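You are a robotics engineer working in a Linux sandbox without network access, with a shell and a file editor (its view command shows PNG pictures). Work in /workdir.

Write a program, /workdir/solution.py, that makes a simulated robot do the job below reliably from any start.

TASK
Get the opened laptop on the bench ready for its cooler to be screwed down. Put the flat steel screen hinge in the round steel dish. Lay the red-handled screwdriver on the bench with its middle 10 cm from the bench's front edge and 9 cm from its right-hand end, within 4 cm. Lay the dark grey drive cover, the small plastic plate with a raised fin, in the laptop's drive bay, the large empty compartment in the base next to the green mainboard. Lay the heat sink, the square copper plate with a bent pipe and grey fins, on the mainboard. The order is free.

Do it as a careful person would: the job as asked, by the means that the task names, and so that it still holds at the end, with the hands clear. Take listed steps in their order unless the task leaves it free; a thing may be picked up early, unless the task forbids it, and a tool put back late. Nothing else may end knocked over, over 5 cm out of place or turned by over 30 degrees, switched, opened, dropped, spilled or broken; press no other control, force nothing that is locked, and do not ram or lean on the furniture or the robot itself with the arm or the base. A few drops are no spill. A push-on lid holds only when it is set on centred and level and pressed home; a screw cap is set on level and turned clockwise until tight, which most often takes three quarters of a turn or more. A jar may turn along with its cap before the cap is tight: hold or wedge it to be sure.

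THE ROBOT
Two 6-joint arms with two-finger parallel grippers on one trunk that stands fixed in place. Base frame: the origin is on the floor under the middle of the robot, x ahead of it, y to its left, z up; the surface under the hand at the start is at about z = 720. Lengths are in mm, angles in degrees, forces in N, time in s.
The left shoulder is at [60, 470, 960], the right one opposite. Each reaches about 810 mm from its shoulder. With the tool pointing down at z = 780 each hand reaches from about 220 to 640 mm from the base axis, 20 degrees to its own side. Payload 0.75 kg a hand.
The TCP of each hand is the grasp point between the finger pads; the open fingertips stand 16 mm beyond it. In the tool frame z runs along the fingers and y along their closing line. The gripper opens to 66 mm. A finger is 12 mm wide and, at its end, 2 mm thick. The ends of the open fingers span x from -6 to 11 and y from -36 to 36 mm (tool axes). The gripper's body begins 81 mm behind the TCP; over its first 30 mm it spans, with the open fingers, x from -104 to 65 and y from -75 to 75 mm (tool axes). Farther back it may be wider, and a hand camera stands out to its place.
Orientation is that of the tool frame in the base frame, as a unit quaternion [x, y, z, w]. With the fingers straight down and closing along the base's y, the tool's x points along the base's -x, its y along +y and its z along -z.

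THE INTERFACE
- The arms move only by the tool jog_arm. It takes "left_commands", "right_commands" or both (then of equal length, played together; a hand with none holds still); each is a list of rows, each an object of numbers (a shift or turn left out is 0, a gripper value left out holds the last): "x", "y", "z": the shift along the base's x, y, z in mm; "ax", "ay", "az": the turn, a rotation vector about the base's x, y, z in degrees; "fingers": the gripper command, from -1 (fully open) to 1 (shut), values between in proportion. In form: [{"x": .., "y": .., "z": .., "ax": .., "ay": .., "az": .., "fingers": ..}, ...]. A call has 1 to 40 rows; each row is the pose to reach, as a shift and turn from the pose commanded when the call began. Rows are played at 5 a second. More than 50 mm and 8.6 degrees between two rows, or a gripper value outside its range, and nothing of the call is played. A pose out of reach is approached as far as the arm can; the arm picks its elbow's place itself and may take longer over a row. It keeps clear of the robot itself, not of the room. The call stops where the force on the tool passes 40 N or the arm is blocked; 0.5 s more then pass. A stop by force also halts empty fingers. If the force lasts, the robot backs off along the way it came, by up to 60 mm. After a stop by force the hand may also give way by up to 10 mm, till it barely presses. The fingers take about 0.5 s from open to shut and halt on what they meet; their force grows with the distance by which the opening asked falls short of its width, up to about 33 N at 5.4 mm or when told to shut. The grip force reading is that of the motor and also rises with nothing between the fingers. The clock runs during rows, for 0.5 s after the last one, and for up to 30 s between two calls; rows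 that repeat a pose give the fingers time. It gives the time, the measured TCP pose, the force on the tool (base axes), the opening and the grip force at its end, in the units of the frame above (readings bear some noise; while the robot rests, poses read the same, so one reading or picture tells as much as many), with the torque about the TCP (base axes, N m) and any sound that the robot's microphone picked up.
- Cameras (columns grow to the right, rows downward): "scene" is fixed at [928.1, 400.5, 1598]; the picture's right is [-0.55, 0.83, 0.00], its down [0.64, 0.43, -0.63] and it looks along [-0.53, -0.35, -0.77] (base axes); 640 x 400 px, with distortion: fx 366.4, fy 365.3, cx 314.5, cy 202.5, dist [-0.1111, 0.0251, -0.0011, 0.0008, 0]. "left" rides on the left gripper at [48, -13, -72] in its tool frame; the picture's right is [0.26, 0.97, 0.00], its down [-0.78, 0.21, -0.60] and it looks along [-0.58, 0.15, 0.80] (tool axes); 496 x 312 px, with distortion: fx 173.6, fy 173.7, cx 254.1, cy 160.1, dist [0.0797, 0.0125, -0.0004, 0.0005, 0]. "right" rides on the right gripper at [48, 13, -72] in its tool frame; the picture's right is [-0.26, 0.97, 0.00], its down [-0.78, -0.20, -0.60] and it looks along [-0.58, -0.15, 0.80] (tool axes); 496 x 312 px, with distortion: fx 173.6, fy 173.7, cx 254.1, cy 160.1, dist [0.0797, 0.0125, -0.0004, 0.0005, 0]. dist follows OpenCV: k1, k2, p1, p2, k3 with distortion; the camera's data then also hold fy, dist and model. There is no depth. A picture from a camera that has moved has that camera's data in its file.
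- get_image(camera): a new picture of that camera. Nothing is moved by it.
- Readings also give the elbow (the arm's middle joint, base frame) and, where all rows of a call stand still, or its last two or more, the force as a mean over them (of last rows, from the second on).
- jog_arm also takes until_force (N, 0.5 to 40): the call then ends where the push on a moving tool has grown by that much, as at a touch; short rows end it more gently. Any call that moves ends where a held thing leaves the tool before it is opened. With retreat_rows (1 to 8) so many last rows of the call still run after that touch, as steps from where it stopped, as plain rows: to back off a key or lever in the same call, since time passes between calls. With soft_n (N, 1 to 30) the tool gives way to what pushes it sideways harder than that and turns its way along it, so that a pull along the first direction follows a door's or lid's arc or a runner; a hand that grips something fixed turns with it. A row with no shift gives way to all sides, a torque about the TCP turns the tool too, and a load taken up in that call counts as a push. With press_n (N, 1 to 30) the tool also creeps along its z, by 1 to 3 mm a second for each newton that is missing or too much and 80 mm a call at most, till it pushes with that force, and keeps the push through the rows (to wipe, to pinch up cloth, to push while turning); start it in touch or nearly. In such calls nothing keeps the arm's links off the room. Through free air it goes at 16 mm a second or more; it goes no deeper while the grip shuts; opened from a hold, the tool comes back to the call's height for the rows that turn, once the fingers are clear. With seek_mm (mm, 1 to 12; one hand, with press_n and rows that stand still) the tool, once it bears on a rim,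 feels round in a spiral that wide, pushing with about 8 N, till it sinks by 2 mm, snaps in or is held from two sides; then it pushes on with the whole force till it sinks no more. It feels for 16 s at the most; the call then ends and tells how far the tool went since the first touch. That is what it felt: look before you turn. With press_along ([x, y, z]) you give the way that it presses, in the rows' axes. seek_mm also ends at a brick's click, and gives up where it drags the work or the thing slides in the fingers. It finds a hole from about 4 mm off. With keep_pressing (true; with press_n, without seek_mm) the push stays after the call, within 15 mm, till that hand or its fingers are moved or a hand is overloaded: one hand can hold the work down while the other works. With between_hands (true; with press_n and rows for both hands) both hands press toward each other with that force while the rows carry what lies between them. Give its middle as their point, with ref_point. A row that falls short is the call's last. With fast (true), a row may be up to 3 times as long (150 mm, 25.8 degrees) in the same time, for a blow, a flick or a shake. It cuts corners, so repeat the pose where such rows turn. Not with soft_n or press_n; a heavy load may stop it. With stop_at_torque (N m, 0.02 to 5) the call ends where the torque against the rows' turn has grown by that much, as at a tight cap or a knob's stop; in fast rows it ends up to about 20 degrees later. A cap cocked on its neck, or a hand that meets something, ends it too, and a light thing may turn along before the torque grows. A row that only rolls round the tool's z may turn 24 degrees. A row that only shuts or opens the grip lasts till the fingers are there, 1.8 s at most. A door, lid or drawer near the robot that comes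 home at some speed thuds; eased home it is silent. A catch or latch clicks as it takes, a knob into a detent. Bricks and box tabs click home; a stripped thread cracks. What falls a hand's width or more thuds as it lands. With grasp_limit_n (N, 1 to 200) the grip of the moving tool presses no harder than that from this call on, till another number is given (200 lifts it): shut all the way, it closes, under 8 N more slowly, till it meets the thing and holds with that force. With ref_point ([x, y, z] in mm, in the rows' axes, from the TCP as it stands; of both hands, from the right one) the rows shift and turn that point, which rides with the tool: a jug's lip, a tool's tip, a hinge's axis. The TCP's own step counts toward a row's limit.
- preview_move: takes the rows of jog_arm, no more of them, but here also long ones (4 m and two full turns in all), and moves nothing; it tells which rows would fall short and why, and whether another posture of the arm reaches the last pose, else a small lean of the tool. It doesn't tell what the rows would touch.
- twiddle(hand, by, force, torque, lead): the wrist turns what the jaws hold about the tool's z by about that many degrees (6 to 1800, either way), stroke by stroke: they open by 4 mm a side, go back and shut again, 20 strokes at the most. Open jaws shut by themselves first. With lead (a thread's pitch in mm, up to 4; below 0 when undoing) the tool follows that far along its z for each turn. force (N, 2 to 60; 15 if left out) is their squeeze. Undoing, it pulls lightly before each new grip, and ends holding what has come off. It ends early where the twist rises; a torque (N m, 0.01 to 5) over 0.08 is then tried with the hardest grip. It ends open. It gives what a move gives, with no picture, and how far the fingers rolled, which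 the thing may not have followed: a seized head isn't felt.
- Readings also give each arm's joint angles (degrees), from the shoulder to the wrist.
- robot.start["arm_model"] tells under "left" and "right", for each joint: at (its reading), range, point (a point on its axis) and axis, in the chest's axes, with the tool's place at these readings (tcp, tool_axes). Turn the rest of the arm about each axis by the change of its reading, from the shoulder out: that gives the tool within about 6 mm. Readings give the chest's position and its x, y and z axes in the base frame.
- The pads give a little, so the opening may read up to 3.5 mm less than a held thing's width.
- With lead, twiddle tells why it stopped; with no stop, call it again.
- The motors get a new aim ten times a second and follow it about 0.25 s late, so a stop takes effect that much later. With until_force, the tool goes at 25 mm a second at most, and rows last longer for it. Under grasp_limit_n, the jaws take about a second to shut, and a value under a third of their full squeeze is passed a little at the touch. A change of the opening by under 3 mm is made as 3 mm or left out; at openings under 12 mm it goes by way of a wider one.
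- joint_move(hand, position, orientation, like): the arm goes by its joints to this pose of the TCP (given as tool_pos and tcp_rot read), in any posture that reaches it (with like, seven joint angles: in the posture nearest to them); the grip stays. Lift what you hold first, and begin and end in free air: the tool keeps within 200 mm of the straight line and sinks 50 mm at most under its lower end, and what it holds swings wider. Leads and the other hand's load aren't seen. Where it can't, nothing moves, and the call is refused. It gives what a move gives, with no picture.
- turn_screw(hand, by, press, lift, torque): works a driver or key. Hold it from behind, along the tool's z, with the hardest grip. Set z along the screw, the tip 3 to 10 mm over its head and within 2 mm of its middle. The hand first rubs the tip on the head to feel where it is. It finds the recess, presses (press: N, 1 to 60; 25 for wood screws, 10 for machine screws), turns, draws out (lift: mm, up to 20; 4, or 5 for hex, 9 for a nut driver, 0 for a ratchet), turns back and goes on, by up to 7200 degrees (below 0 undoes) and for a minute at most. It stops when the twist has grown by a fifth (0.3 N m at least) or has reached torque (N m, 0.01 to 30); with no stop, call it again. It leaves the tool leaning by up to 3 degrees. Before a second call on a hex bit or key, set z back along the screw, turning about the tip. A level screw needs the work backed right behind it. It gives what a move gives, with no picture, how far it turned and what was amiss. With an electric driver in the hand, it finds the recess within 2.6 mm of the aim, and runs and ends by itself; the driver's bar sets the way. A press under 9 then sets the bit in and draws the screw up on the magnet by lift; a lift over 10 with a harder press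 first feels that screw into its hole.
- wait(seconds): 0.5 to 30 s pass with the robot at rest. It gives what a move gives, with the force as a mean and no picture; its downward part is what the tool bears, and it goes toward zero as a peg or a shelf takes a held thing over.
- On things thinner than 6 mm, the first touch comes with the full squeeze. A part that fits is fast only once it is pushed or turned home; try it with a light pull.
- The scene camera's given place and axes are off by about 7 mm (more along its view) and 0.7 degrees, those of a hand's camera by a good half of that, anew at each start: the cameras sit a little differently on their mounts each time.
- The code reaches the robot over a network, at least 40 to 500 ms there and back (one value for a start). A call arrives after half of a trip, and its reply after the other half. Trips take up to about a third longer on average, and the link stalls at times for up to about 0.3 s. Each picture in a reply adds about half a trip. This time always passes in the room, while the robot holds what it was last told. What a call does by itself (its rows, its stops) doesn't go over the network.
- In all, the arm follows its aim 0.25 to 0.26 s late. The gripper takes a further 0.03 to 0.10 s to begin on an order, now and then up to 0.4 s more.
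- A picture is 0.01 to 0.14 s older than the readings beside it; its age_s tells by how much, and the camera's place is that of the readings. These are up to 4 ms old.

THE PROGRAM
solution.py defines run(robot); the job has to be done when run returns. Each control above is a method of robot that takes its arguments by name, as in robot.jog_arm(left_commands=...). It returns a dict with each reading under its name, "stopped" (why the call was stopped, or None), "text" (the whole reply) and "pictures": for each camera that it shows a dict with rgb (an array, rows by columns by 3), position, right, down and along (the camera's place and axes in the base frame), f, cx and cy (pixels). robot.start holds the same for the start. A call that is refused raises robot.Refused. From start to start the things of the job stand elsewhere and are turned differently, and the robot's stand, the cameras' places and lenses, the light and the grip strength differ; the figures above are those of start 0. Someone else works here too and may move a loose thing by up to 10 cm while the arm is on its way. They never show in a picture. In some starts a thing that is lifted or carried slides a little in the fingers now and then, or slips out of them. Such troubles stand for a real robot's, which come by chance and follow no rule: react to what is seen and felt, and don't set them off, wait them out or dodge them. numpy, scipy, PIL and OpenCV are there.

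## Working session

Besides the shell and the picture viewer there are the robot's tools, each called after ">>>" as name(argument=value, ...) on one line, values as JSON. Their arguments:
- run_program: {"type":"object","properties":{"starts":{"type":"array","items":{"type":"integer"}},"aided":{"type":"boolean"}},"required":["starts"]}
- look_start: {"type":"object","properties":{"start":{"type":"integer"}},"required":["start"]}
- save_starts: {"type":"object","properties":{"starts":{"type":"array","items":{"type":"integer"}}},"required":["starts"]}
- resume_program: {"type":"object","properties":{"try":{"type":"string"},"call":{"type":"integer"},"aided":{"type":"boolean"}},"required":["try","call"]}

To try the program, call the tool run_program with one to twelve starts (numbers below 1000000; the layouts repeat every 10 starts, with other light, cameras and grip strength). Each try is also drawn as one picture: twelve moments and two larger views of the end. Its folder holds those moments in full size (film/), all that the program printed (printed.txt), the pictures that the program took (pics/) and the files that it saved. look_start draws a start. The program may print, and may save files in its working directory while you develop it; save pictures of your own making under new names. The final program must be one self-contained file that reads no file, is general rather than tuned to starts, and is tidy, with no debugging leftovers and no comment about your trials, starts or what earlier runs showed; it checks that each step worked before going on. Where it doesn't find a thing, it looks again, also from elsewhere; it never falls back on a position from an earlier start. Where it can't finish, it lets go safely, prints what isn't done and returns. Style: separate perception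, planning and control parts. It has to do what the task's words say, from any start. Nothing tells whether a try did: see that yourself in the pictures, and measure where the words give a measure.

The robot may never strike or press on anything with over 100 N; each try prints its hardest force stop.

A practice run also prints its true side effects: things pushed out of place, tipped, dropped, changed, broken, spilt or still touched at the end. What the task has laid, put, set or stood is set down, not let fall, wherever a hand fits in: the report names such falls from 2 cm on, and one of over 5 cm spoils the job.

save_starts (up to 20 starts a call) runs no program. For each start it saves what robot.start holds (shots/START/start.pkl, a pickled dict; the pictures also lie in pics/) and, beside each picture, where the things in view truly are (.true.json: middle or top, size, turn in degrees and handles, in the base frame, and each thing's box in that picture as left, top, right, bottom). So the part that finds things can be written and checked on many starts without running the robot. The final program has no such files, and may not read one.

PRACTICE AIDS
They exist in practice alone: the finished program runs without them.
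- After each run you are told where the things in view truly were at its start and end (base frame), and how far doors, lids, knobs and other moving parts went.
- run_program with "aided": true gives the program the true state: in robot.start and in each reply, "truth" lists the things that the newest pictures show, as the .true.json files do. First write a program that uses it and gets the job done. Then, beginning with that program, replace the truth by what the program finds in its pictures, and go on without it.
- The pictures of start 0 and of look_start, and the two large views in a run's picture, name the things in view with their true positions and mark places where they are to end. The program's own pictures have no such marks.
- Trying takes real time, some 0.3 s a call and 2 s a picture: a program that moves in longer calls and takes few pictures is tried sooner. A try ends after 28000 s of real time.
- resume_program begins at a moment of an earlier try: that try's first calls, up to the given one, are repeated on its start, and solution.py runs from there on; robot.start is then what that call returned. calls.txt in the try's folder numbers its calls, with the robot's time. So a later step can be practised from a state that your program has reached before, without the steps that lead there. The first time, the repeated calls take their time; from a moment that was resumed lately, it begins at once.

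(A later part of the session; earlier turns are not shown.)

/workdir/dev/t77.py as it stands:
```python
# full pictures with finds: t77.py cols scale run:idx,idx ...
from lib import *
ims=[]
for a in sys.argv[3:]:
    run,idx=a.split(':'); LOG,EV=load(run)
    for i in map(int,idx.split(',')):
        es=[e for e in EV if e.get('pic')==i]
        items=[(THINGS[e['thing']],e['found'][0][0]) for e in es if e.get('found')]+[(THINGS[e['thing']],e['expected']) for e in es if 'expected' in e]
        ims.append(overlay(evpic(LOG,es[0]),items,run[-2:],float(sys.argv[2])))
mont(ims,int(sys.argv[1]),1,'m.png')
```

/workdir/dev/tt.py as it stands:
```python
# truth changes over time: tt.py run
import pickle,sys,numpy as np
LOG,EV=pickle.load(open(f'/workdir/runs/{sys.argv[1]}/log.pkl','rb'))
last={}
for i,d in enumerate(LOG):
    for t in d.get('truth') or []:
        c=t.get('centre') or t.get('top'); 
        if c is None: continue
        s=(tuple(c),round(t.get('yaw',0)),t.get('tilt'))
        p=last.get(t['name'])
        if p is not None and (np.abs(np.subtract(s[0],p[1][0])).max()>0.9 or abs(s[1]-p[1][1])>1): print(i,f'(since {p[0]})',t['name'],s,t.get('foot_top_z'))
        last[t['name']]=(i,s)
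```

>>> run_program(starts=[110,111,113,114,118,119], aided=true)

```text
start 110: the program ran to its end; ended at 842 s after 340 calls; force stops 0; side effects: none; picture: runs/022_start110/film.png
truly, at the start (base frame, mm): steel screen hinge middle [365.0, -55.0, 739.0], turned -90.0 degrees; screw dish middle [385.0, -327.0, 741.0], turned 144.0 degrees; red screwdriver middle [584.0, -197.0, 729.0], turned -157.0 degrees; repair bench top [638.0, 384.0, 720.0], turned -90.0 degrees; grey drive cover middle [571.0, 440.0, 733.0], turned -121.0 degrees; laptop drive bay top [433.0, 168.0, 723.0], turned -90.0 degrees; copper heat sink middle [409.0, 367.0, 725.0], turned -66.0 degrees; green mainboard middle [424.0, 18.0, 734.0], turned -90.0 degrees; opened laptop middle [451.0, 70.0, 731.0], turned -90.0 degrees; laptop screen lid middle [641.0, 70.0, 835.0], turned to 124.0 degrees (shut 0.0, open 124.0); silver fan rotor middle [532.0, 13.0, 743.0], turned to 0.0 degrees (shut 0.0, open 360.0); silver blower fan middle [538.0, 13.0, 742.0], turned -76.0 degrees; white antenna wire middle [694.0, 254.0, 721.0]
truly, at the end (base frame, mm): steel screen hinge middle [391.0, -307.0, 737.0], turned 119.0 degrees; screw dish middle [390.0, -302.0, 741.0], turned 143.0 degrees; red screwdriver middle [367.0, -369.0, 728.0], turned 162.0 degrees; repair bench top [638.0, 384.0, 720.0], turned -90.0 degrees; grey drive cover middle [444.0, 190.0, 741.0], turned -99.0 degrees; laptop drive bay top [433.0, 168.0, 723.0], turned -90.0 degrees; copper heat sink middle [427.0, 4.0, 742.0], turned 48.0 degrees; green mainboard middle [424.0, 17.0, 734.0], turned -90.0 degrees; white ribbon cable middle [632.0, -381.0, 721.0], its own corners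 [[598.0, -367.0, 720.0], [659.0, -405.0, 720.0], [666.0, -395.0, 720.0], [605.0, -357.0, 720.0]], 100% lying open
truly, parts that move: laptop screen lid turns from 0 (shut) to 124 (open) degrees: 124 at the start, 124 to 124.2 on the way, 124.2 at the end; silver fan rotor turns from 0 (shut) to 360 (open) degrees: 0 at the start, 0 to 0 on the way, 0 at the end; mainboard start button slides from 0 (shut) to 1 (open) mm: -0 at the start, -0 to -0 on the way, -0 at the end; grey fan rotor turns from 0 (shut) to 360 (open) degrees: 0 at the start, 0 to 0 on the way, 0 at the end; spray bottle trigger turns from 0 (shut) to 20 (open) degrees: -0 at the start, -0 to -0 on the way, -0 at the end
screwdriver: dropped on purpose
hinge: dropped on purpose
hinge: the fingers missed the hinge
heat sink: dropped on purpose
drive cover: dropped on purpose
drive cover: no hand can move the drive cover
drive cover: no hand can move the drive cover
drive cover: no hand can move the drive cover
Not done: the drive cover is not in the drive bay.
calls 341 pics 107 cpu 229

start 111: the program ran to its end; ended at 637 s after 256 calls; force stops 0; side effects: none; picture: runs/022_start111/film.png
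truly, at the start (base frame, mm): steel screen hinge middle [365.0, -55.0, 739.0], turned -90.0 degrees; screw dish middle [383.0, -329.0, 741.0], turned -164.0 degrees; red screwdriver middle [558.0, -172.0, 729.0], turned -38.0 degrees; repair bench top [638.0, 383.0, 720.0], turned -90.0 degrees; grey drive cover middle [567.0, 423.0, 733.0], turned -107.0 degrees; laptop drive bay top [433.0, 168.0, 723.0], turned -90.0 degrees; copper heat sink middle [407.0, 355.0, 725.0], turned 102.0 degrees; green mainboard middle [424.0, 18.0, 734.0], turned -90.0 degrees; opened laptop middle [451.0, 70.0, 731.0], turned -90.0 degrees; laptop screen lid middle [641.0, 69.0, 835.0], turned to 124.0 degrees (shut 0.0, open 124.0); silver fan rotor middle [532.0, 13.0, 743.0], turned to 0.0 degrees (shut 0.0, open 360.0); silver blower fan middle [538.0, 13.0, 742.0], turned -76.0 degrees
truly, at the end (base frame, mm): steel screen hinge middle [412.0, -298.0, 737.0], turned -118.0 degrees; screw dish middle [409.0, -297.0, 741.0], turned -163.0 degrees; red screwdriver middle [369.0, -367.0, 728.0], turned -31.0 degrees; grey drive cover middle [438.0, 163.0, 735.0], turned -89.0 degrees; laptop drive bay top [433.0, 168.0, 723.0], turned -90.0 degrees; copper heat sink middle [430.0, 3.0, 742.0], turned 48.0 degrees; green mainboard middle [424.0, 18.0, 734.0], turned -90.0 degrees; white ribbon cable middle [632.0, -381.0, 721.0], its own corners [[598.0, -367.0, 720.0], [659.0, -405.0, 720.0], [666.0, -395.0, 720.0], [605.0, -357.0, 720.0]], 100% lying open
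truly, parts that move: laptop screen lid turns from 0 (shut) to 124 (open) degrees: 124 at the start, 124 to 124 on the way, 124 at the end; silver fan rotor turns from 0 (shut) to 360 (open) degrees: 0 at the start, 0 to 0 on the way, 0 at the end; mainboard start button slides from 0 (shut) to 1 (open) mm: -0 at the start, -0 to -0 on the way, -0 at the end
screwdriver: dropped on purpose
hinge: dropped on purpose
heat sink: dropped on purpose
drive cover: dropped on purpose
All four things are at their places.
calls 257 pics 64 cpu 125

start 113: the program ran to its end; ended at 1039 s after 349 calls; force stops 0; side effects: none; picture: runs/022_start113/film.png
truly, at the start (base frame, mm): steel screen hinge middle [415.0, -55.0, 739.0], turned -90.0 degrees; screw dish middle [464.0, -213.0, 741.0], turned -158.0 degrees; red screwdriver middle [646.0, -194.0, 729.0], turned -173.0 degrees; repair bench top [688.0, 383.0, 720.0], turned -90.0 degrees; grey drive cover middle [609.0, 319.0, 733.0], turned 52.0 degrees; laptop drive bay top [483.0, 168.0, 723.0], turned -90.0 degrees; copper heat sink middle [438.0, 363.0, 725.0], turned -87.0 degrees; green mainboard middle [474.0, 18.0, 734.0], turned -90.0 degrees; opened laptop middle [501.0, 70.0, 731.0], turned -90.0 degrees; laptop screen lid middle [691.0, 69.0, 835.0], turned to 124.0 degrees (shut 0.0, open 124.0); silver fan rotor middle [582.0, 13.0, 743.0], turned to 0.0 degrees (shut 0.0, open 360.0); silver blower fan middle [588.0, 13.0, 742.0], turned -76.0 degrees; white antenna wire middle [744.0, 254.0, 721.0]
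truly, at the end (base frame, mm): steel screen hinge middle [424.0, -129.0, 746.0], turned -158.0 degrees; screw dish middle [464.0, -213.0, 741.0], turned -158.0 degrees; red screwdriver middle [428.0, -344.0, 728.0], turned 151.0 degrees; repair bench top [688.0, 383.0, 720.0], turned -90.0 degrees; grey drive cover middle [515.0, 219.0, 749.0], turned 77.0 degrees; laptop drive bay top [483.0, 168.0, 723.0], turned -90.0 degrees; copper heat sink middle [476.0, 5.0, 742.0], turned 48.0 degrees; green mainboard middle [474.0, 17.0, 734.0], turned -90.0 degrees; white ribbon cable middle [682.0, -381.0, 721.0], its own corners [[648.0, -367.0, 720.0], [709.0, -405.0, 720.0], [716.0, -395.0, 720.0], [655.0, -357.0, 720.0]], 100% lying open
truly, parts that move: laptop screen lid turns from 0 (shut) to 124 (open) degrees: 124 at the start, 124 to 124.1 on the way, 124.1 at the end; silver fan rotor turns from 0 (shut) to 360 (open) degrees: 0 at the start, 0 to 0 on the way, 0 at the end; mainboard start button slides from 0 (shut) to 1 (open) mm: -0 at the start, -0 to -0 on the way, -0 at the end; grey fan rotor turns from 0 (shut) to 360 (open) degrees: 0 at the start, 0 to 0 on the way, 0 at the end; spray bottle trigger turns from 0 (shut) to 20 (open) degrees: -0 at the start, -0 to -0 on the way, -0 at the end
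screwdriver: dropped on purpose
hinge: dropped on purpose
hinge: the hinge does not stay where it was seen
hinge: the hinge does not stay where it was seen
hinge: the hinge does not stay where it was seen
heat sink: dropped on purpose
drive cover: no hand can move the drive cover
drive cover: dropped on purpose
drive cover: the drive cover is not found
Not done: the hinge is not in the dish; the drive cover is not in the drive bay.
calls 350 pics 126 cpu 381

start 114: the program ran to its end; ended at 1119 s after 408 calls; force stops 0; side effects: steel screen hinge was let fall 4 cm into its place; picture: runs/022_start114/film.png
truly, at the start (base frame, mm): steel screen hinge middle [365.0, -55.0, 739.0], turned -90.0 degrees; screw dish middle [381.0, -199.0, 741.0], turned -94.0 degrees; red screwdriver middle [577.0, -259.0, 729.0], turned 95.0 degrees; repair bench top [638.0, 383.0, 720.0], turned -90.0 degrees; grey drive cover middle [559.0, 309.0, 733.0], turned -88.0 degrees; laptop drive bay top [433.0, 168.0, 723.0], turned -90.0 degrees; copper heat sink middle [383.0, 446.0, 725.0], turned 2.0 degrees; green mainboard middle [424.0, 18.0, 734.0], turned -90.0 degrees; opened laptop middle [451.0, 70.0, 731.0], turned -90.0 degrees; laptop screen lid middle [641.0, 69.0, 835.0], turned to 124.0 degrees (shut 0.0, open 124.0); silver fan rotor middle [532.0, 13.0, 743.0], turned to 0.0 degrees (shut 0.0, open 360.0); silver blower fan middle [538.0, 13.0, 742.0], turned -76.0 degrees; white antenna wire middle [694.0, 254.0, 721.0]
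truly, at the end (base frame, mm): steel screen hinge middle [373.0, -106.0, 733.0], turned 89.0 degrees; screw dish middle [388.0, -203.0, 741.0], turned -84.0 degrees; red screwdriver middle [371.0, -356.0, 728.0], turned -15.0 degrees; grey drive cover middle [449.0, 171.0, 740.0], turned -93.0 degrees; laptop drive bay top [431.0, 168.0, 723.0], turned -90.0 degrees; copper heat sink middle [425.0, 8.0, 742.0], turned 50.0 degrees; green mainboard middle [423.0, 17.0, 734.0], turned -90.0 degrees; white ribbon cable middle [632.0, -381.0, 721.0], its own corners [[598.0, -367.0, 720.0], [659.0, -405.0, 720.0], [666.0, -395.0, 720.0], [605.0, -357.0, 720.0]], 100% lying open
truly, parts that move: laptop screen lid turns from 0 (shut) to 124 (open) degrees: 124 at the start, 124 to 124.8 on the way, 124.8 at the end; silver fan rotor turns from 0 (shut) to 360 (open) degrees: 0 at the start, -0.2 to 0 on the way, -0.2 at the end; mainboard start button slides from 0 (shut) to 1 (open) mm: -0 at the start, -0 to -0 on the way, -0 at the end; grey fan rotor turns from 0 (shut) to 360 (open) degrees: 0 at the start, 0 to 0 on the way, 0 at the end; drive test button slides from 0 (shut) to 2 (open) mm: -0 at the start, -0 to -0 on the way, -0 at the end
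screwdriver: dropped on purpose
hinge: dropped on purpose
hinge: the hinge does not stay where it was seen
hinge: the hinge does not stay where it was seen
hinge: the hinge does not stay where it was seen
heat sink: dropped on purpose
drive cover: dropped on purpose
drive cover: no hand can move the drive cover
drive cover: no hand can move the drive cover
drive cover: no hand can move the drive cover
Not done: the hinge is not in the dish; the drive cover is not in the drive bay.
calls 409 pics 154 cpu 431

start 118: the program ran to its end; ended at 477 s after 224 calls; force stops 0; side effects: copper heat sink was let fall 4 cm into its place; picture: runs/022_start118/film.png
truly, at the start (base frame, mm): steel screen hinge middle [365.0, -5.0, 739.0], turned -90.0 degrees; screw dish middle [377.0, -192.0, 741.0], turned -93.0 degrees; red screwdriver middle [538.0, -124.0, 729.0], turned -38.0 degrees; repair bench top [638.0, 433.0, 720.0], turned -90.0 degrees; grey drive cover middle [469.0, 505.0, 733.0], turned -148.0 degrees; laptop drive bay top [433.0, 218.0, 723.0], turned -90.0 degrees; copper heat sink middle [416.0, 371.0, 725.0], turned -90.0 degrees; green mainboard middle [424.0, 68.0, 734.0], turned -90.0 degrees; opened laptop middle [451.0, 120.0, 731.0], turned -90.0 degrees; laptop screen lid middle [641.0, 119.0, 835.0], turned to 124.0 degrees (shut 0.0, open 124.0); silver fan rotor middle [532.0, 63.0, 743.0], turned to 0.0 degrees (shut 0.0, open 360.0); silver blower fan middle [538.0, 63.0, 742.0], turned -76.0 degrees
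truly, at the end (base frame, mm): steel screen hinge middle [377.0, -194.0, 737.0], turned -149.0 degrees; screw dish middle [377.0, -192.0, 741.0], turned -93.0 degrees; red screwdriver middle [376.0, -304.0, 728.0], turned -29.0 degrees; grey drive cover middle [427.0, 225.0, 735.0], turned 89.0 degrees; laptop drive bay top [433.0, 218.0, 723.0], turned -90.0 degrees; copper heat sink middle [428.0, 50.0, 743.0], turned 48.0 degrees; green mainboard middle [424.0, 67.0, 734.0], turned -90.0 degrees; white ribbon cable middle [632.0, -331.0, 721.0], its own corners [[598.0, -317.0, 720.0], [659.0, -355.0, 720.0], [666.0, -345.0, 720.0], [605.0, -307.0, 720.0]], 100% lying open; opened laptop middle [451.0, 120.0, 731.0], turned -90.0 degrees
truly, parts that move: laptop screen lid turns from 0 (shut) to 124 (open) degrees: 124 at the start, 124 to 124.1 on the way, 124.1 at the end; silver fan rotor turns from 0 (shut) to 360 (open) degrees: 0 at the start, 0 to 0 on the way, 0 at the end; mainboard start button slides from 0 (shut) to 1 (open) mm: -0 at the start, -0 to -0 on the way, -0 at the end; grey fan rotor turns from 0 (shut) to 360 (open) degrees: 0 at the start, 0 to 0 on the way, 0 at the end
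screwdriver: dropped on purpose
hinge: dropped on purpose
heat sink: dropped on purpose
drive cover: dropped on purpose
All four things are at their places.
calls 225 pics 59 cpu 122

start 119: the program ran to its end; ended at 642 s after 280 calls; force stops 0; side effects: red screwdriver was let fall 5 cm into its place; picture: runs/022_start119/film.png
truly, at the start (base frame, mm): steel screen hinge middle [365.0, 45.0, 739.0], turned -90.0 degrees; screw dish middle [356.0, -136.0, 741.0], turned -56.0 degrees; red screwdriver middle [591.0, -138.0, 729.0], turned 167.0 degrees; repair bench top [638.0, 483.0, 720.0], turned -90.0 degrees; grey drive cover middle [548.0, 425.0, 733.0], turned -7.0 degrees; laptop drive bay top [433.0, 268.0, 723.0], turned -90.0 degrees; copper heat sink middle [402.0, 551.0, 725.0], turned -86.0 degrees; green mainboard middle [424.0, 118.0, 734.0], turned -90.0 degrees; opened laptop middle [451.0, 170.0, 731.0], turned -90.0 degrees; laptop screen lid middle [641.0, 169.0, 835.0], turned to 124.0 degrees (shut 0.0, open 124.0); silver fan rotor middle [532.0, 113.0, 743.0], turned to 0.0 degrees (shut 0.0, open 360.0); silver blower fan middle [538.0, 113.0, 742.0], turned -76.0 degrees; white antenna wire middle [694.0, 354.0, 721.0]; white ribbon cable middle [632.0, -281.0, 721.0], its own corners [[598.0, -267.0, 720.0], [659.0, -305.0, 720.0], [666.0, -295.0, 720.0], [605.0, -257.0, 720.0]], 100% lying open
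truly, at the end (base frame, mm): steel screen hinge middle [352.0, -131.0, 737.0], turned 29.0 degrees; screw dish middle [356.0, -136.0, 741.0], turned -56.0 degrees; red screwdriver middle [376.0, -243.0, 728.0], turned -16.0 degrees; grey drive cover middle [441.0, 266.0, 735.0], turned -89.0 degrees; laptop drive bay top [433.0, 268.0, 723.0], turned -90.0 degrees; copper heat sink middle [428.0, 110.0, 742.0], turned 48.0 degrees; green mainboard middle [424.0, 118.0, 734.0], turned -90.0 degrees; opened laptop middle [451.0, 170.0, 731.0], turned -90.0 degrees; laptop screen lid middle [641.0, 169.0, 835.0], turned to 124.0 degrees (shut 0.0, open 124.0); white ribbon cable middle [632.0, -281.0, 721.0], its own corners [[598.0, -267.0, 720.0], [659.0, -305.0, 720.0], [666.0, -295.0, 720.0], [605.0, -257.0, 720.0]], 100% lying open; silver fan rotor middle [532.0, 113.0, 743.0], turned to 0.0 degrees (shut 0.0, open 360.0); white antenna wire middle [694.0, 354.0, 721.0]
truly, parts that move: laptop screen lid turns from 0 (shut) to 124 (open) degrees: 124 at the start, 124 to 124 on the way, 124 at the end; silver fan rotor turns from 0 (shut) to 360 (open) degrees: 0 at the start, 0 to 0 on the way, 0 at the end; mainboard start button slides from 0 (shut) to 1 (open) mm: -0 at the start, -0 to -0 on the way, -0 at the end
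screwdriver: dropped on purpose
hinge: dropped on purpose
hinge: the fingers missed the hinge
heat sink: dropped on purpose
drive cover: no hand can move the drive cover
drive cover: dropped on purpose
All four things are at their places.
calls 281 pics 82 cpu 195
```

```bash
cd /workdir/dev; cat > sh.sh <<'E'
# sh.sh run pattern n : dbg lines after a DROP of that thing, compact
grep -A$3 "DROP $2" /workdir/runs/$1/dbg.txt | grep -v "on purpose\|fingers [2-6]\|find dish" | sed -E 's/ +/ /g; s/\[ /[/g; s/\. / /g; s/\.\]/]/g; s/drive cover/cover/; s/heat sink/sink/; s/screwdriver/screw/' | cut -c1-125
E
echo 110; sh sh.sh 022_start110 drive 14; echo 113; sh sh.sh 022_start113 hinge 14; sh sh.sh 022_start113 drive 7;  echo 114; sh sh.sh 022_start114 hinge 10; sh sh.sh 022_start114 drive 9; echo 118;  sh sh.sh 022_start118 heat 9; echo 119; sh sh.sh 022_start119 screw 9
```

```text
110
[241] DROP cover 0.0
[245] askew cover 1 [444.4 197.3 734.9] y-97 t10 q0.56 s1.00 look0 T [444 190 741] y-99 t11 z719.0
[247] askew cover 2 [442 198.1 728.7] y-98 t9 q0.50 s1.00 look0 T [444 190 741] y-99 t11 z719.0
[250] askew cover 3 [439.4 197.1 725.1] y-97 t9 q0.42 s1.00 look0 T [444 190 741] y-99 t11 z719.0
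[252] find cover NONE next q0.48 s1.00 T [444 190 741] y-99 t11 z719.0
[254] find cover NONE next q0.51 s1.00 T [444 190 741] y-99 t11 z719.0
[256] guess cover NONE next q0.35 s1.00 T [444 190 741] y-99 t11 z719.0
[258] find cover NONE next q0.43 s1.00 T [444 190 741] y-99 t11 z719.0
[260] find cover NONE next q0.48 s0.34 T [444 190 741] y-99 t11 z719.0
[262] find cover [667.6 279 720 ] y-91 t0 q0.59 s0.68 next q0.43 s0.79 T [444 190 741] y-99 t11 z719.0
[262] plan cover left w8.5 cost 139.7 lean -15 roll 24 goal [-12 94 3] y-90 t0
[264] find cover NONE next q0.34 s1.00 T [444 190 741] y-99 t11 z719.0
[266] find cover NONE next q0.40 s0.84 T [444 190 741] y-99 t11 z719.0
113
[106] DROP hinge 0.0
[110] askew hinge 1 [433.9 -138.8 731.1] y-174 t28 q0.51 s1.00 look2 T [424 -129 746] y-68 t46 z720.0
[112] askew hinge 2 [414.9 -142.8 719.2] y-148 t6 q0.36 s0.95 look2 T [424 -129 746] y-68 t46 z720.0
[115] askew hinge 3 [392.7 -113.4 725.4] y51 t13 q0.40 s0.50 look3 T [424 -129 746] y-68 t46 z720.0
[117] find hinge [480.1 -42 735.5] y21 t0 q0.52 s0.61 next q0.59 s0.41 T [424 -129 746] y-68 t46 z720.0
[119] plan hinge right w18.3 cost 4.8 lean 16 roll 0 goal [-37.2 -284.7 14.5] y1 t0
[121] find hinge NONE next q0.53 s0.83 T [424 -129 746] y-68 t46 z720.0
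[123] find hinge NONE next q0.69 s0.62 T [424 -129 746] y-68 t46 z720.0
[125] find hinge [434.7 -158.7 734.5] y14 t0 q0.51 s0.94 next q0.63 s0.75 T [424 -129 746] y-68 t46 z720.0
[125] plan hinge right w18.3 cost 4.5 lean 0 roll 0 goal [-37.2 -284.5 14.5] y1 t0
[127] find hinge [422 -179.5 734.5] y23 t0 q0.45 s1.00 next q0.48 s0.84 T [424 -129 746] y-68 t46 z720.0
[129] find hinge [499.7 -266.6 734.5] y-32 t0 q0.53 s0.93 next q0.57 s0.57 T [424 -129 746] y-68 t46 z720.0
[302] DROP cover 0.0
[306] askew cover 1 [510.9 218.7 740.7] y82 t21 q0.59 s1.00 look0 T [515 219 749] y77 t4 z732.0
[308] askew cover 2 [508.9 220.2 734.6] y76 t3 q0.47 s1.00 look0 T [515 219 749] y77 t4 z732.0
[311] askew cover 3 [508.6 219.5 734 ] y76 t4 q0.41 s1.00 look0 T [515 219 749] y77 t4 z732.0
[313] find cover NONE next q0.69 s0.33 T [515 219 749] y77 t4 z732.0
[315] find cover NONE next q0.45 s1.00 T [515 219 749] y77 t4 z732.0
114
[119] DROP hinge 0.0
[123] askew hinge 1 [385.6 -118.7 744.1] y80 t7 q0.57 s1.00 look3 T [373 -106 732] y180 t155 z716.0
[125] askew hinge 2 [441.2 -49.3 730 ] y-162 t12 q0.41 s0.76 look0 T [373 -106 732] y180 t155 z716.0
[128] askew hinge 3 [440.3 -49.2 731.7] y-160 t10 q0.38 s0.84 look0 T [373 -106 732] y180 t155 z716.0
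[130] find hinge NONE next q0.64 s0.43 T [373 -106 732] y180 t155 z716.0
[132] find hinge [283.4 -165 720 ] y165 t0 q0.59 s0.94 next q0.84 s0.43 T [373 -106 732] y180 t155 z716.0
[134] plan hinge right w18.3 cost 2.0 lean 0 roll 0 goal [-64.4 -275.2 14.5] y150 t0
[137] find hinge [350.8 -243.6 734.5] y-160 t0 q0.42 s1.00 next q0.46 s0.73 T [373 -106 732] y180 t155 z716.0
[287] DROP cover 0.0
[291] askew cover 1 [456.2 196.9 722.7] y-90 t6 q0.45 s1.00 look0 T [449 171 740] y-93 t9 z722.0
[293] askew cover 2 [457.8 197.9 744.4] y-86 t20 q0.31 s0.94 look0 T [449 171 740] y-93 t9 z722.0
[296] askew cover 3 [459.5 172.6 720.2] y-92 t13 q0.34 s0.98 look0 T [449 171 740] y-93 t9 z722.0
[298] find cover NONE next q0.35 s1.00 T [449 171 740] y-93 t9 z722.0
[300] find cover NONE next q0.45 s1.00 T [449 171 740] y-93 t9 z722.0
[302] guess cover [332.7 -407.8 720 ] y0 t0 q0.46 s1.00 next q0.38 s1.00 T [449 171 740] y-93 t9 z722.0
[304] find cover NONE T [449 171 740] y-93 t9 z722.0
118
[151] DROP sink 0.0
[155] askew sink 1 [419.2 78 736.9] y73 t12 q0.71 s1.00 look0 T [417 76 742] y74 t11 z723.0
[157] askew sink 2 [420.4 78.4 735.7] y74 t16 q0.68 s0.94 look0 T [417 76 742] y74 t11 z723.0
[160] askew sink 3 [420 78.7 736.5] y73 t14 q0.72 s0.96 look0 T [417 76 742] y74 t11 z723.0
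[160] plan sink left w6.4 cost 17.6 lean 0 roll -5 goal [-22.6 -65.5 15.5] y48 t0
[162] find sink [419.5 78 736.4] y74 t14 q0.84 s0.57 T [417 76 742] y74 t11 z723.0
[166] lowered open 23.9 miss [-0.5 2.2 1 ] f [-11.5, 13.5, 4.9]
[168] fingers 0 4.9
119
[58] DROP screw 0.0
[62] askew screw 1 [379 -257.1 726.8] y-2 t9 q0.77 s0.93 look0 T [380 -258 728] y-1 t30 z715.0
[64] askew screw 2 [380.1 -257.4 717 ] y-1 t3 q0.80 s0.97 look0 T [380 -258 728] y-1 t30 z715.0
[67] askew screw 3 [380.4 -258.9 716.6] y-1 t5 q0.79 s0.98 look0 T [380 -258 728] y-1 t30 z715.0
[69] plan screw right w18 cost 1.6 lean 0 roll 0 goal [-77.2 -416 0 ] y-15 t0
[71] find screw [379.8 -257.9 720 ] y-1 t0 q0.75 s0.82 T [380 -258 728] y-1 t30 z715.0
[76] lowered open 36.0 miss [-0.8 -0.3 -0.2] f [-1.6, -0.8, 4.9]
```

```bash
cd /workdir/dev; python3 tt.py 022_start118 | grep "heat sink" | cut -c1-100; python3 tt.py 022_start119 | grep "screwdriver" | cut -c1-100; python3 tt.py 021_start107 | grep "hinge" | awk '$1>108 && $1<160' | cut -c1-100
```

```text
147 (since 146) copper heat sink ((419.0, 370.0, 725.0), -91, 0) [719.0, 731.0]
148 (since 147) copper heat sink ((419.0, 370.0, 773.0), -91, 0) [766.0, 779.0]
149 (since 148) copper heat sink ((421.0, 146.0, 791.0), 146, 4) [780.0, 802.0]
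150 (since 149) copper heat sink ((417.0, 76.0, 743.0), 74, 6) [730.0, 755.0]
151 (since 150) copper heat sink ((417.0, 76.0, 742.0), 74, 11) [723.0, 761.0]
168 (since 167) copper heat sink ((419.0, 74.0, 745.0), 75, 11) [726.0, 764.0]
169 (since 168) copper heat sink ((418.0, 75.0, 787.0), 75, 11) [768.0, 806.0]
170 (since 169) copper heat sink ((428.0, 50.0, 797.0), 48, 4) [785.0, 809.0]
171 (since 170) copper heat sink ((432.0, 49.0, 768.0), 48, 4) [757.0, 780.0]
172 (since 171) copper heat sink ((431.0, 47.0, 766.0), 48, 3) [755.0, 776.0]
173 (since 172) copper heat sink ((429.0, 50.0, 758.0), 48, 4) [747.0, 770.0]
174 (since 173) copper heat sink ((430.0, 47.0, 756.0), 48, 3) [746.0, 767.0]
175 (since 174) copper heat sink ((430.0, 48.0, 752.0), 48, 3) [741.0, 762.0]
176 (since 175) copper heat sink ((428.0, 50.0, 744.0), 48, 1) [737.0, 751.0]
177 (since 176) copper heat sink ((428.0, 50.0, 743.0), 48, 2) [734.0, 752.0]
54 (since 53) red screwdriver ((592.0, -139.0, 730.0), 167, 4) [719.0, 740.0]
55 (since 54) red screwdriver ((590.0, -140.0, 773.0), 167, 4) [763.0, 784.0]
56 (since 55) red screwdriver ((445.0, -242.0, 800.0), 57, 6) [783.0, 816.0]
57 (since 56) red screwdriver ((380.0, -258.0, 728.0), -1, 30) [715.0, 741.0]
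77 (since 76) red screwdriver ((379.0, -257.0, 728.0), -1, 30) [715.0, 741.0]
78 (since 77) red screwdriver ((378.0, -258.0, 773.0), -1, 30) [760.0, 785.0]
79 (since 78) red screwdriver ((372.0, -245.0, 779.0), -16, 30) [767.0, 792.0]
81 (since 80) red screwdriver ((372.0, -247.0, 753.0), -15, 30) [740.0, 765.0]
82 (since 81) red screwdriver ((376.0, -246.0, 747.0), -15, 30) [734.0, 760.0]
83 (since 82) red screwdriver ((376.0, -246.0, 742.0), -15, 31) [729.0, 756.0]
84 (since 83) red screwdriver ((376.0, -245.0, 738.0), -16, 31) [724.0, 751.0]
85 (since 84) red screwdriver ((374.0, -246.0, 732.0), -16, 30) [719.0, 745.0]
86 (since 85) red screwdriver ((375.0, -244.0, 731.0), -15, 31) [717.0, 745.0]
87 (since 86) red screwdriver ((375.0, -245.0, 729.0), -15, 30) [715.0, 742.0]
88 (since 87) red screwdriver ((376.0, -243.0, 728.0), -16, 30) [715.0, 741.0]
109 (since 108) steel screen hinge ((415.0, -56.0, 739.0), -90, 0) [736.0, 742.0]
110 (since 109) steel screen hinge ((414.0, -59.0, 783.0), -90, 0) [779.0, 787.0]
111 (since 110) steel screen hinge ((478.0, -276.0, 737.0), -110, 0) [734.0, 741.0]
125 (since 124) steel screen hinge ((478.0, -277.0, 737.0), -111, 0) [734.0, 741.0]
126 (since 125) steel screen hinge ((481.0, -275.0, 737.0), -117, 0) [734.0, 741.0]
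140 (since 139) steel screen hinge ((480.0, -277.0, 737.0), -118, 0) [734.0, 741.0]
141 (since 140) steel screen hinge ((481.0, -277.0, 737.0), -118, 0) [734.0, 741.0]
155 (since 154) steel screen hinge ((479.0, -278.0, 737.0), -121, 0) [734.0, 741.0]
156 (since 155) steel screen hinge ((478.0, -278.0, 781.0), -120, 1) [777.0, 785.0]
157 (since 156) steel screen hinge ((485.0, -297.0, 790.0), -120, 0) [786.0, 793.0]
159 (since 158) steel screen hinge ((484.0, -297.0, 765.0), -121, 0) [761.0, 768.0]
```

```bash
cd /workdir/dev; python3 t77.py 3 1.05 022_start110:245,247,250 022_start113:306,308,311 022_start114:291,293,296
```

```text
(no output)
```

View /workdir/dev/m.png

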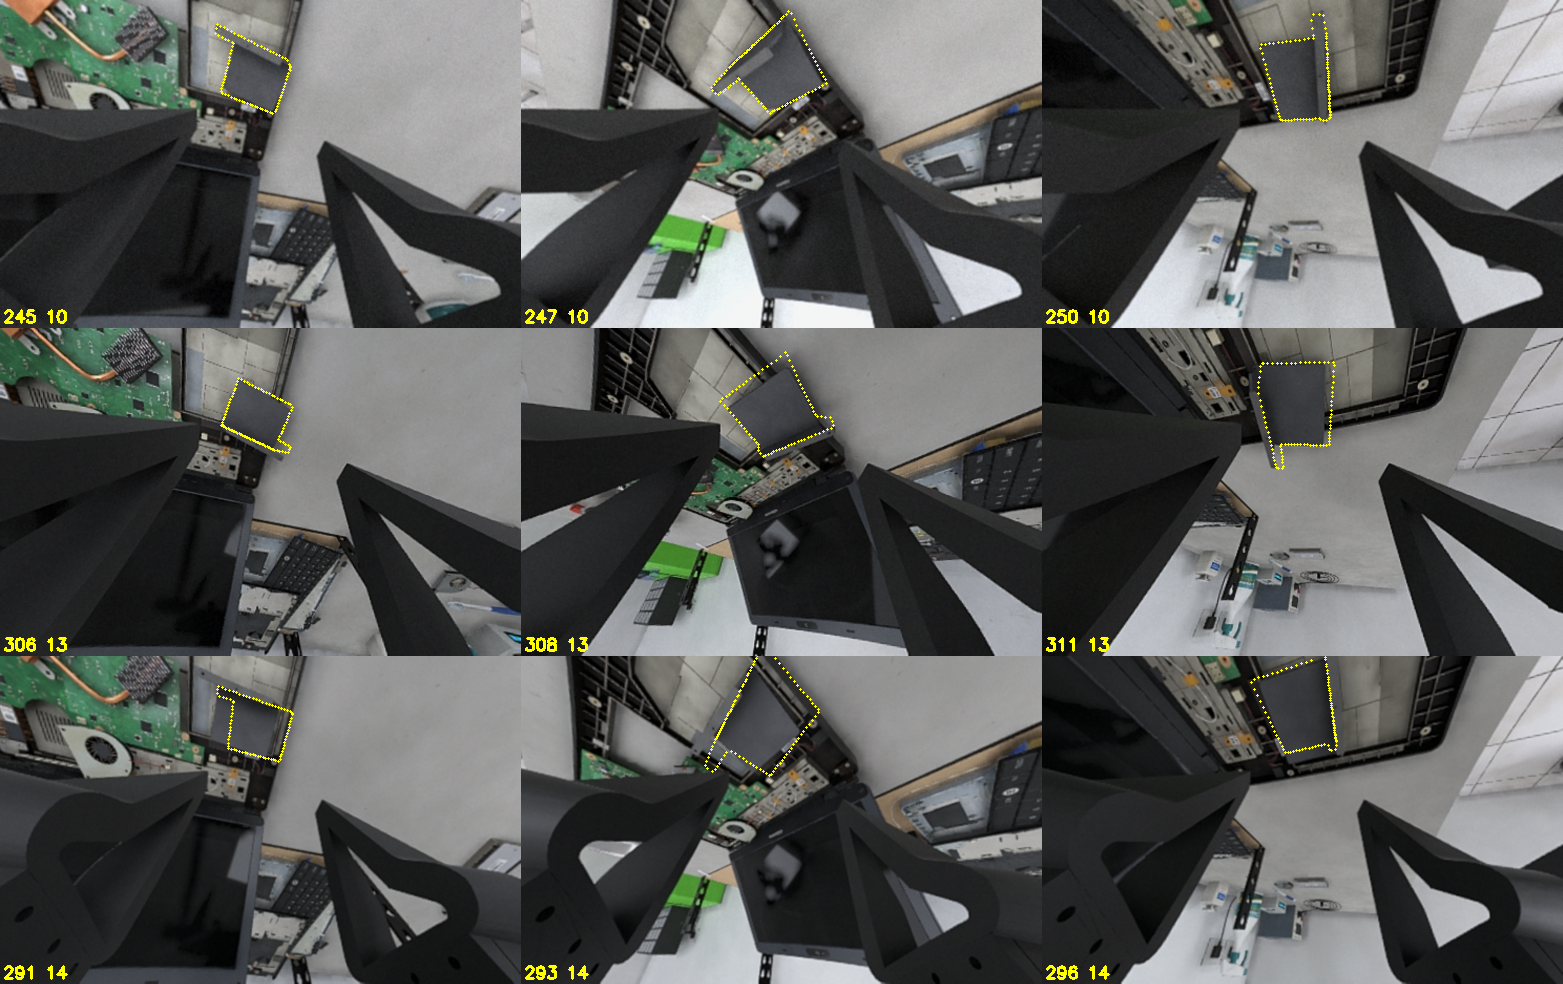

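```bash
cd /workdir; ls; wc -l src/*; ls runs | tail -20
```

```text
__pycache__
dev
pics
runs
shots
solution.py
src
start0
   25 src/00_head.py
  215 src/10_geometry.py
   41 src/20_shapes.py
  171 src/21_things.py
   45 src/22_room.py
  132 src/30_picture.py
  113 src/31_board.py
  186 src/32_outline.py
   70 src/33_calib.py
   33 src/34_bench.py
  169 src/35_eyes.py
  163 src/50_plan.py
  125 src/51_tasks.py
  149 src/60_arm.py
  316 src/70_job.py
 1953 total
017_start8
018_start20
018_start22
018_start23
018_start24
018_start25
018_start26
018_start27
018_start29
021_start100
021_start102
021_start105
021_start106
021_start107
022_start110
022_start111
022_start113
022_start114
022_start118
022_start119
```

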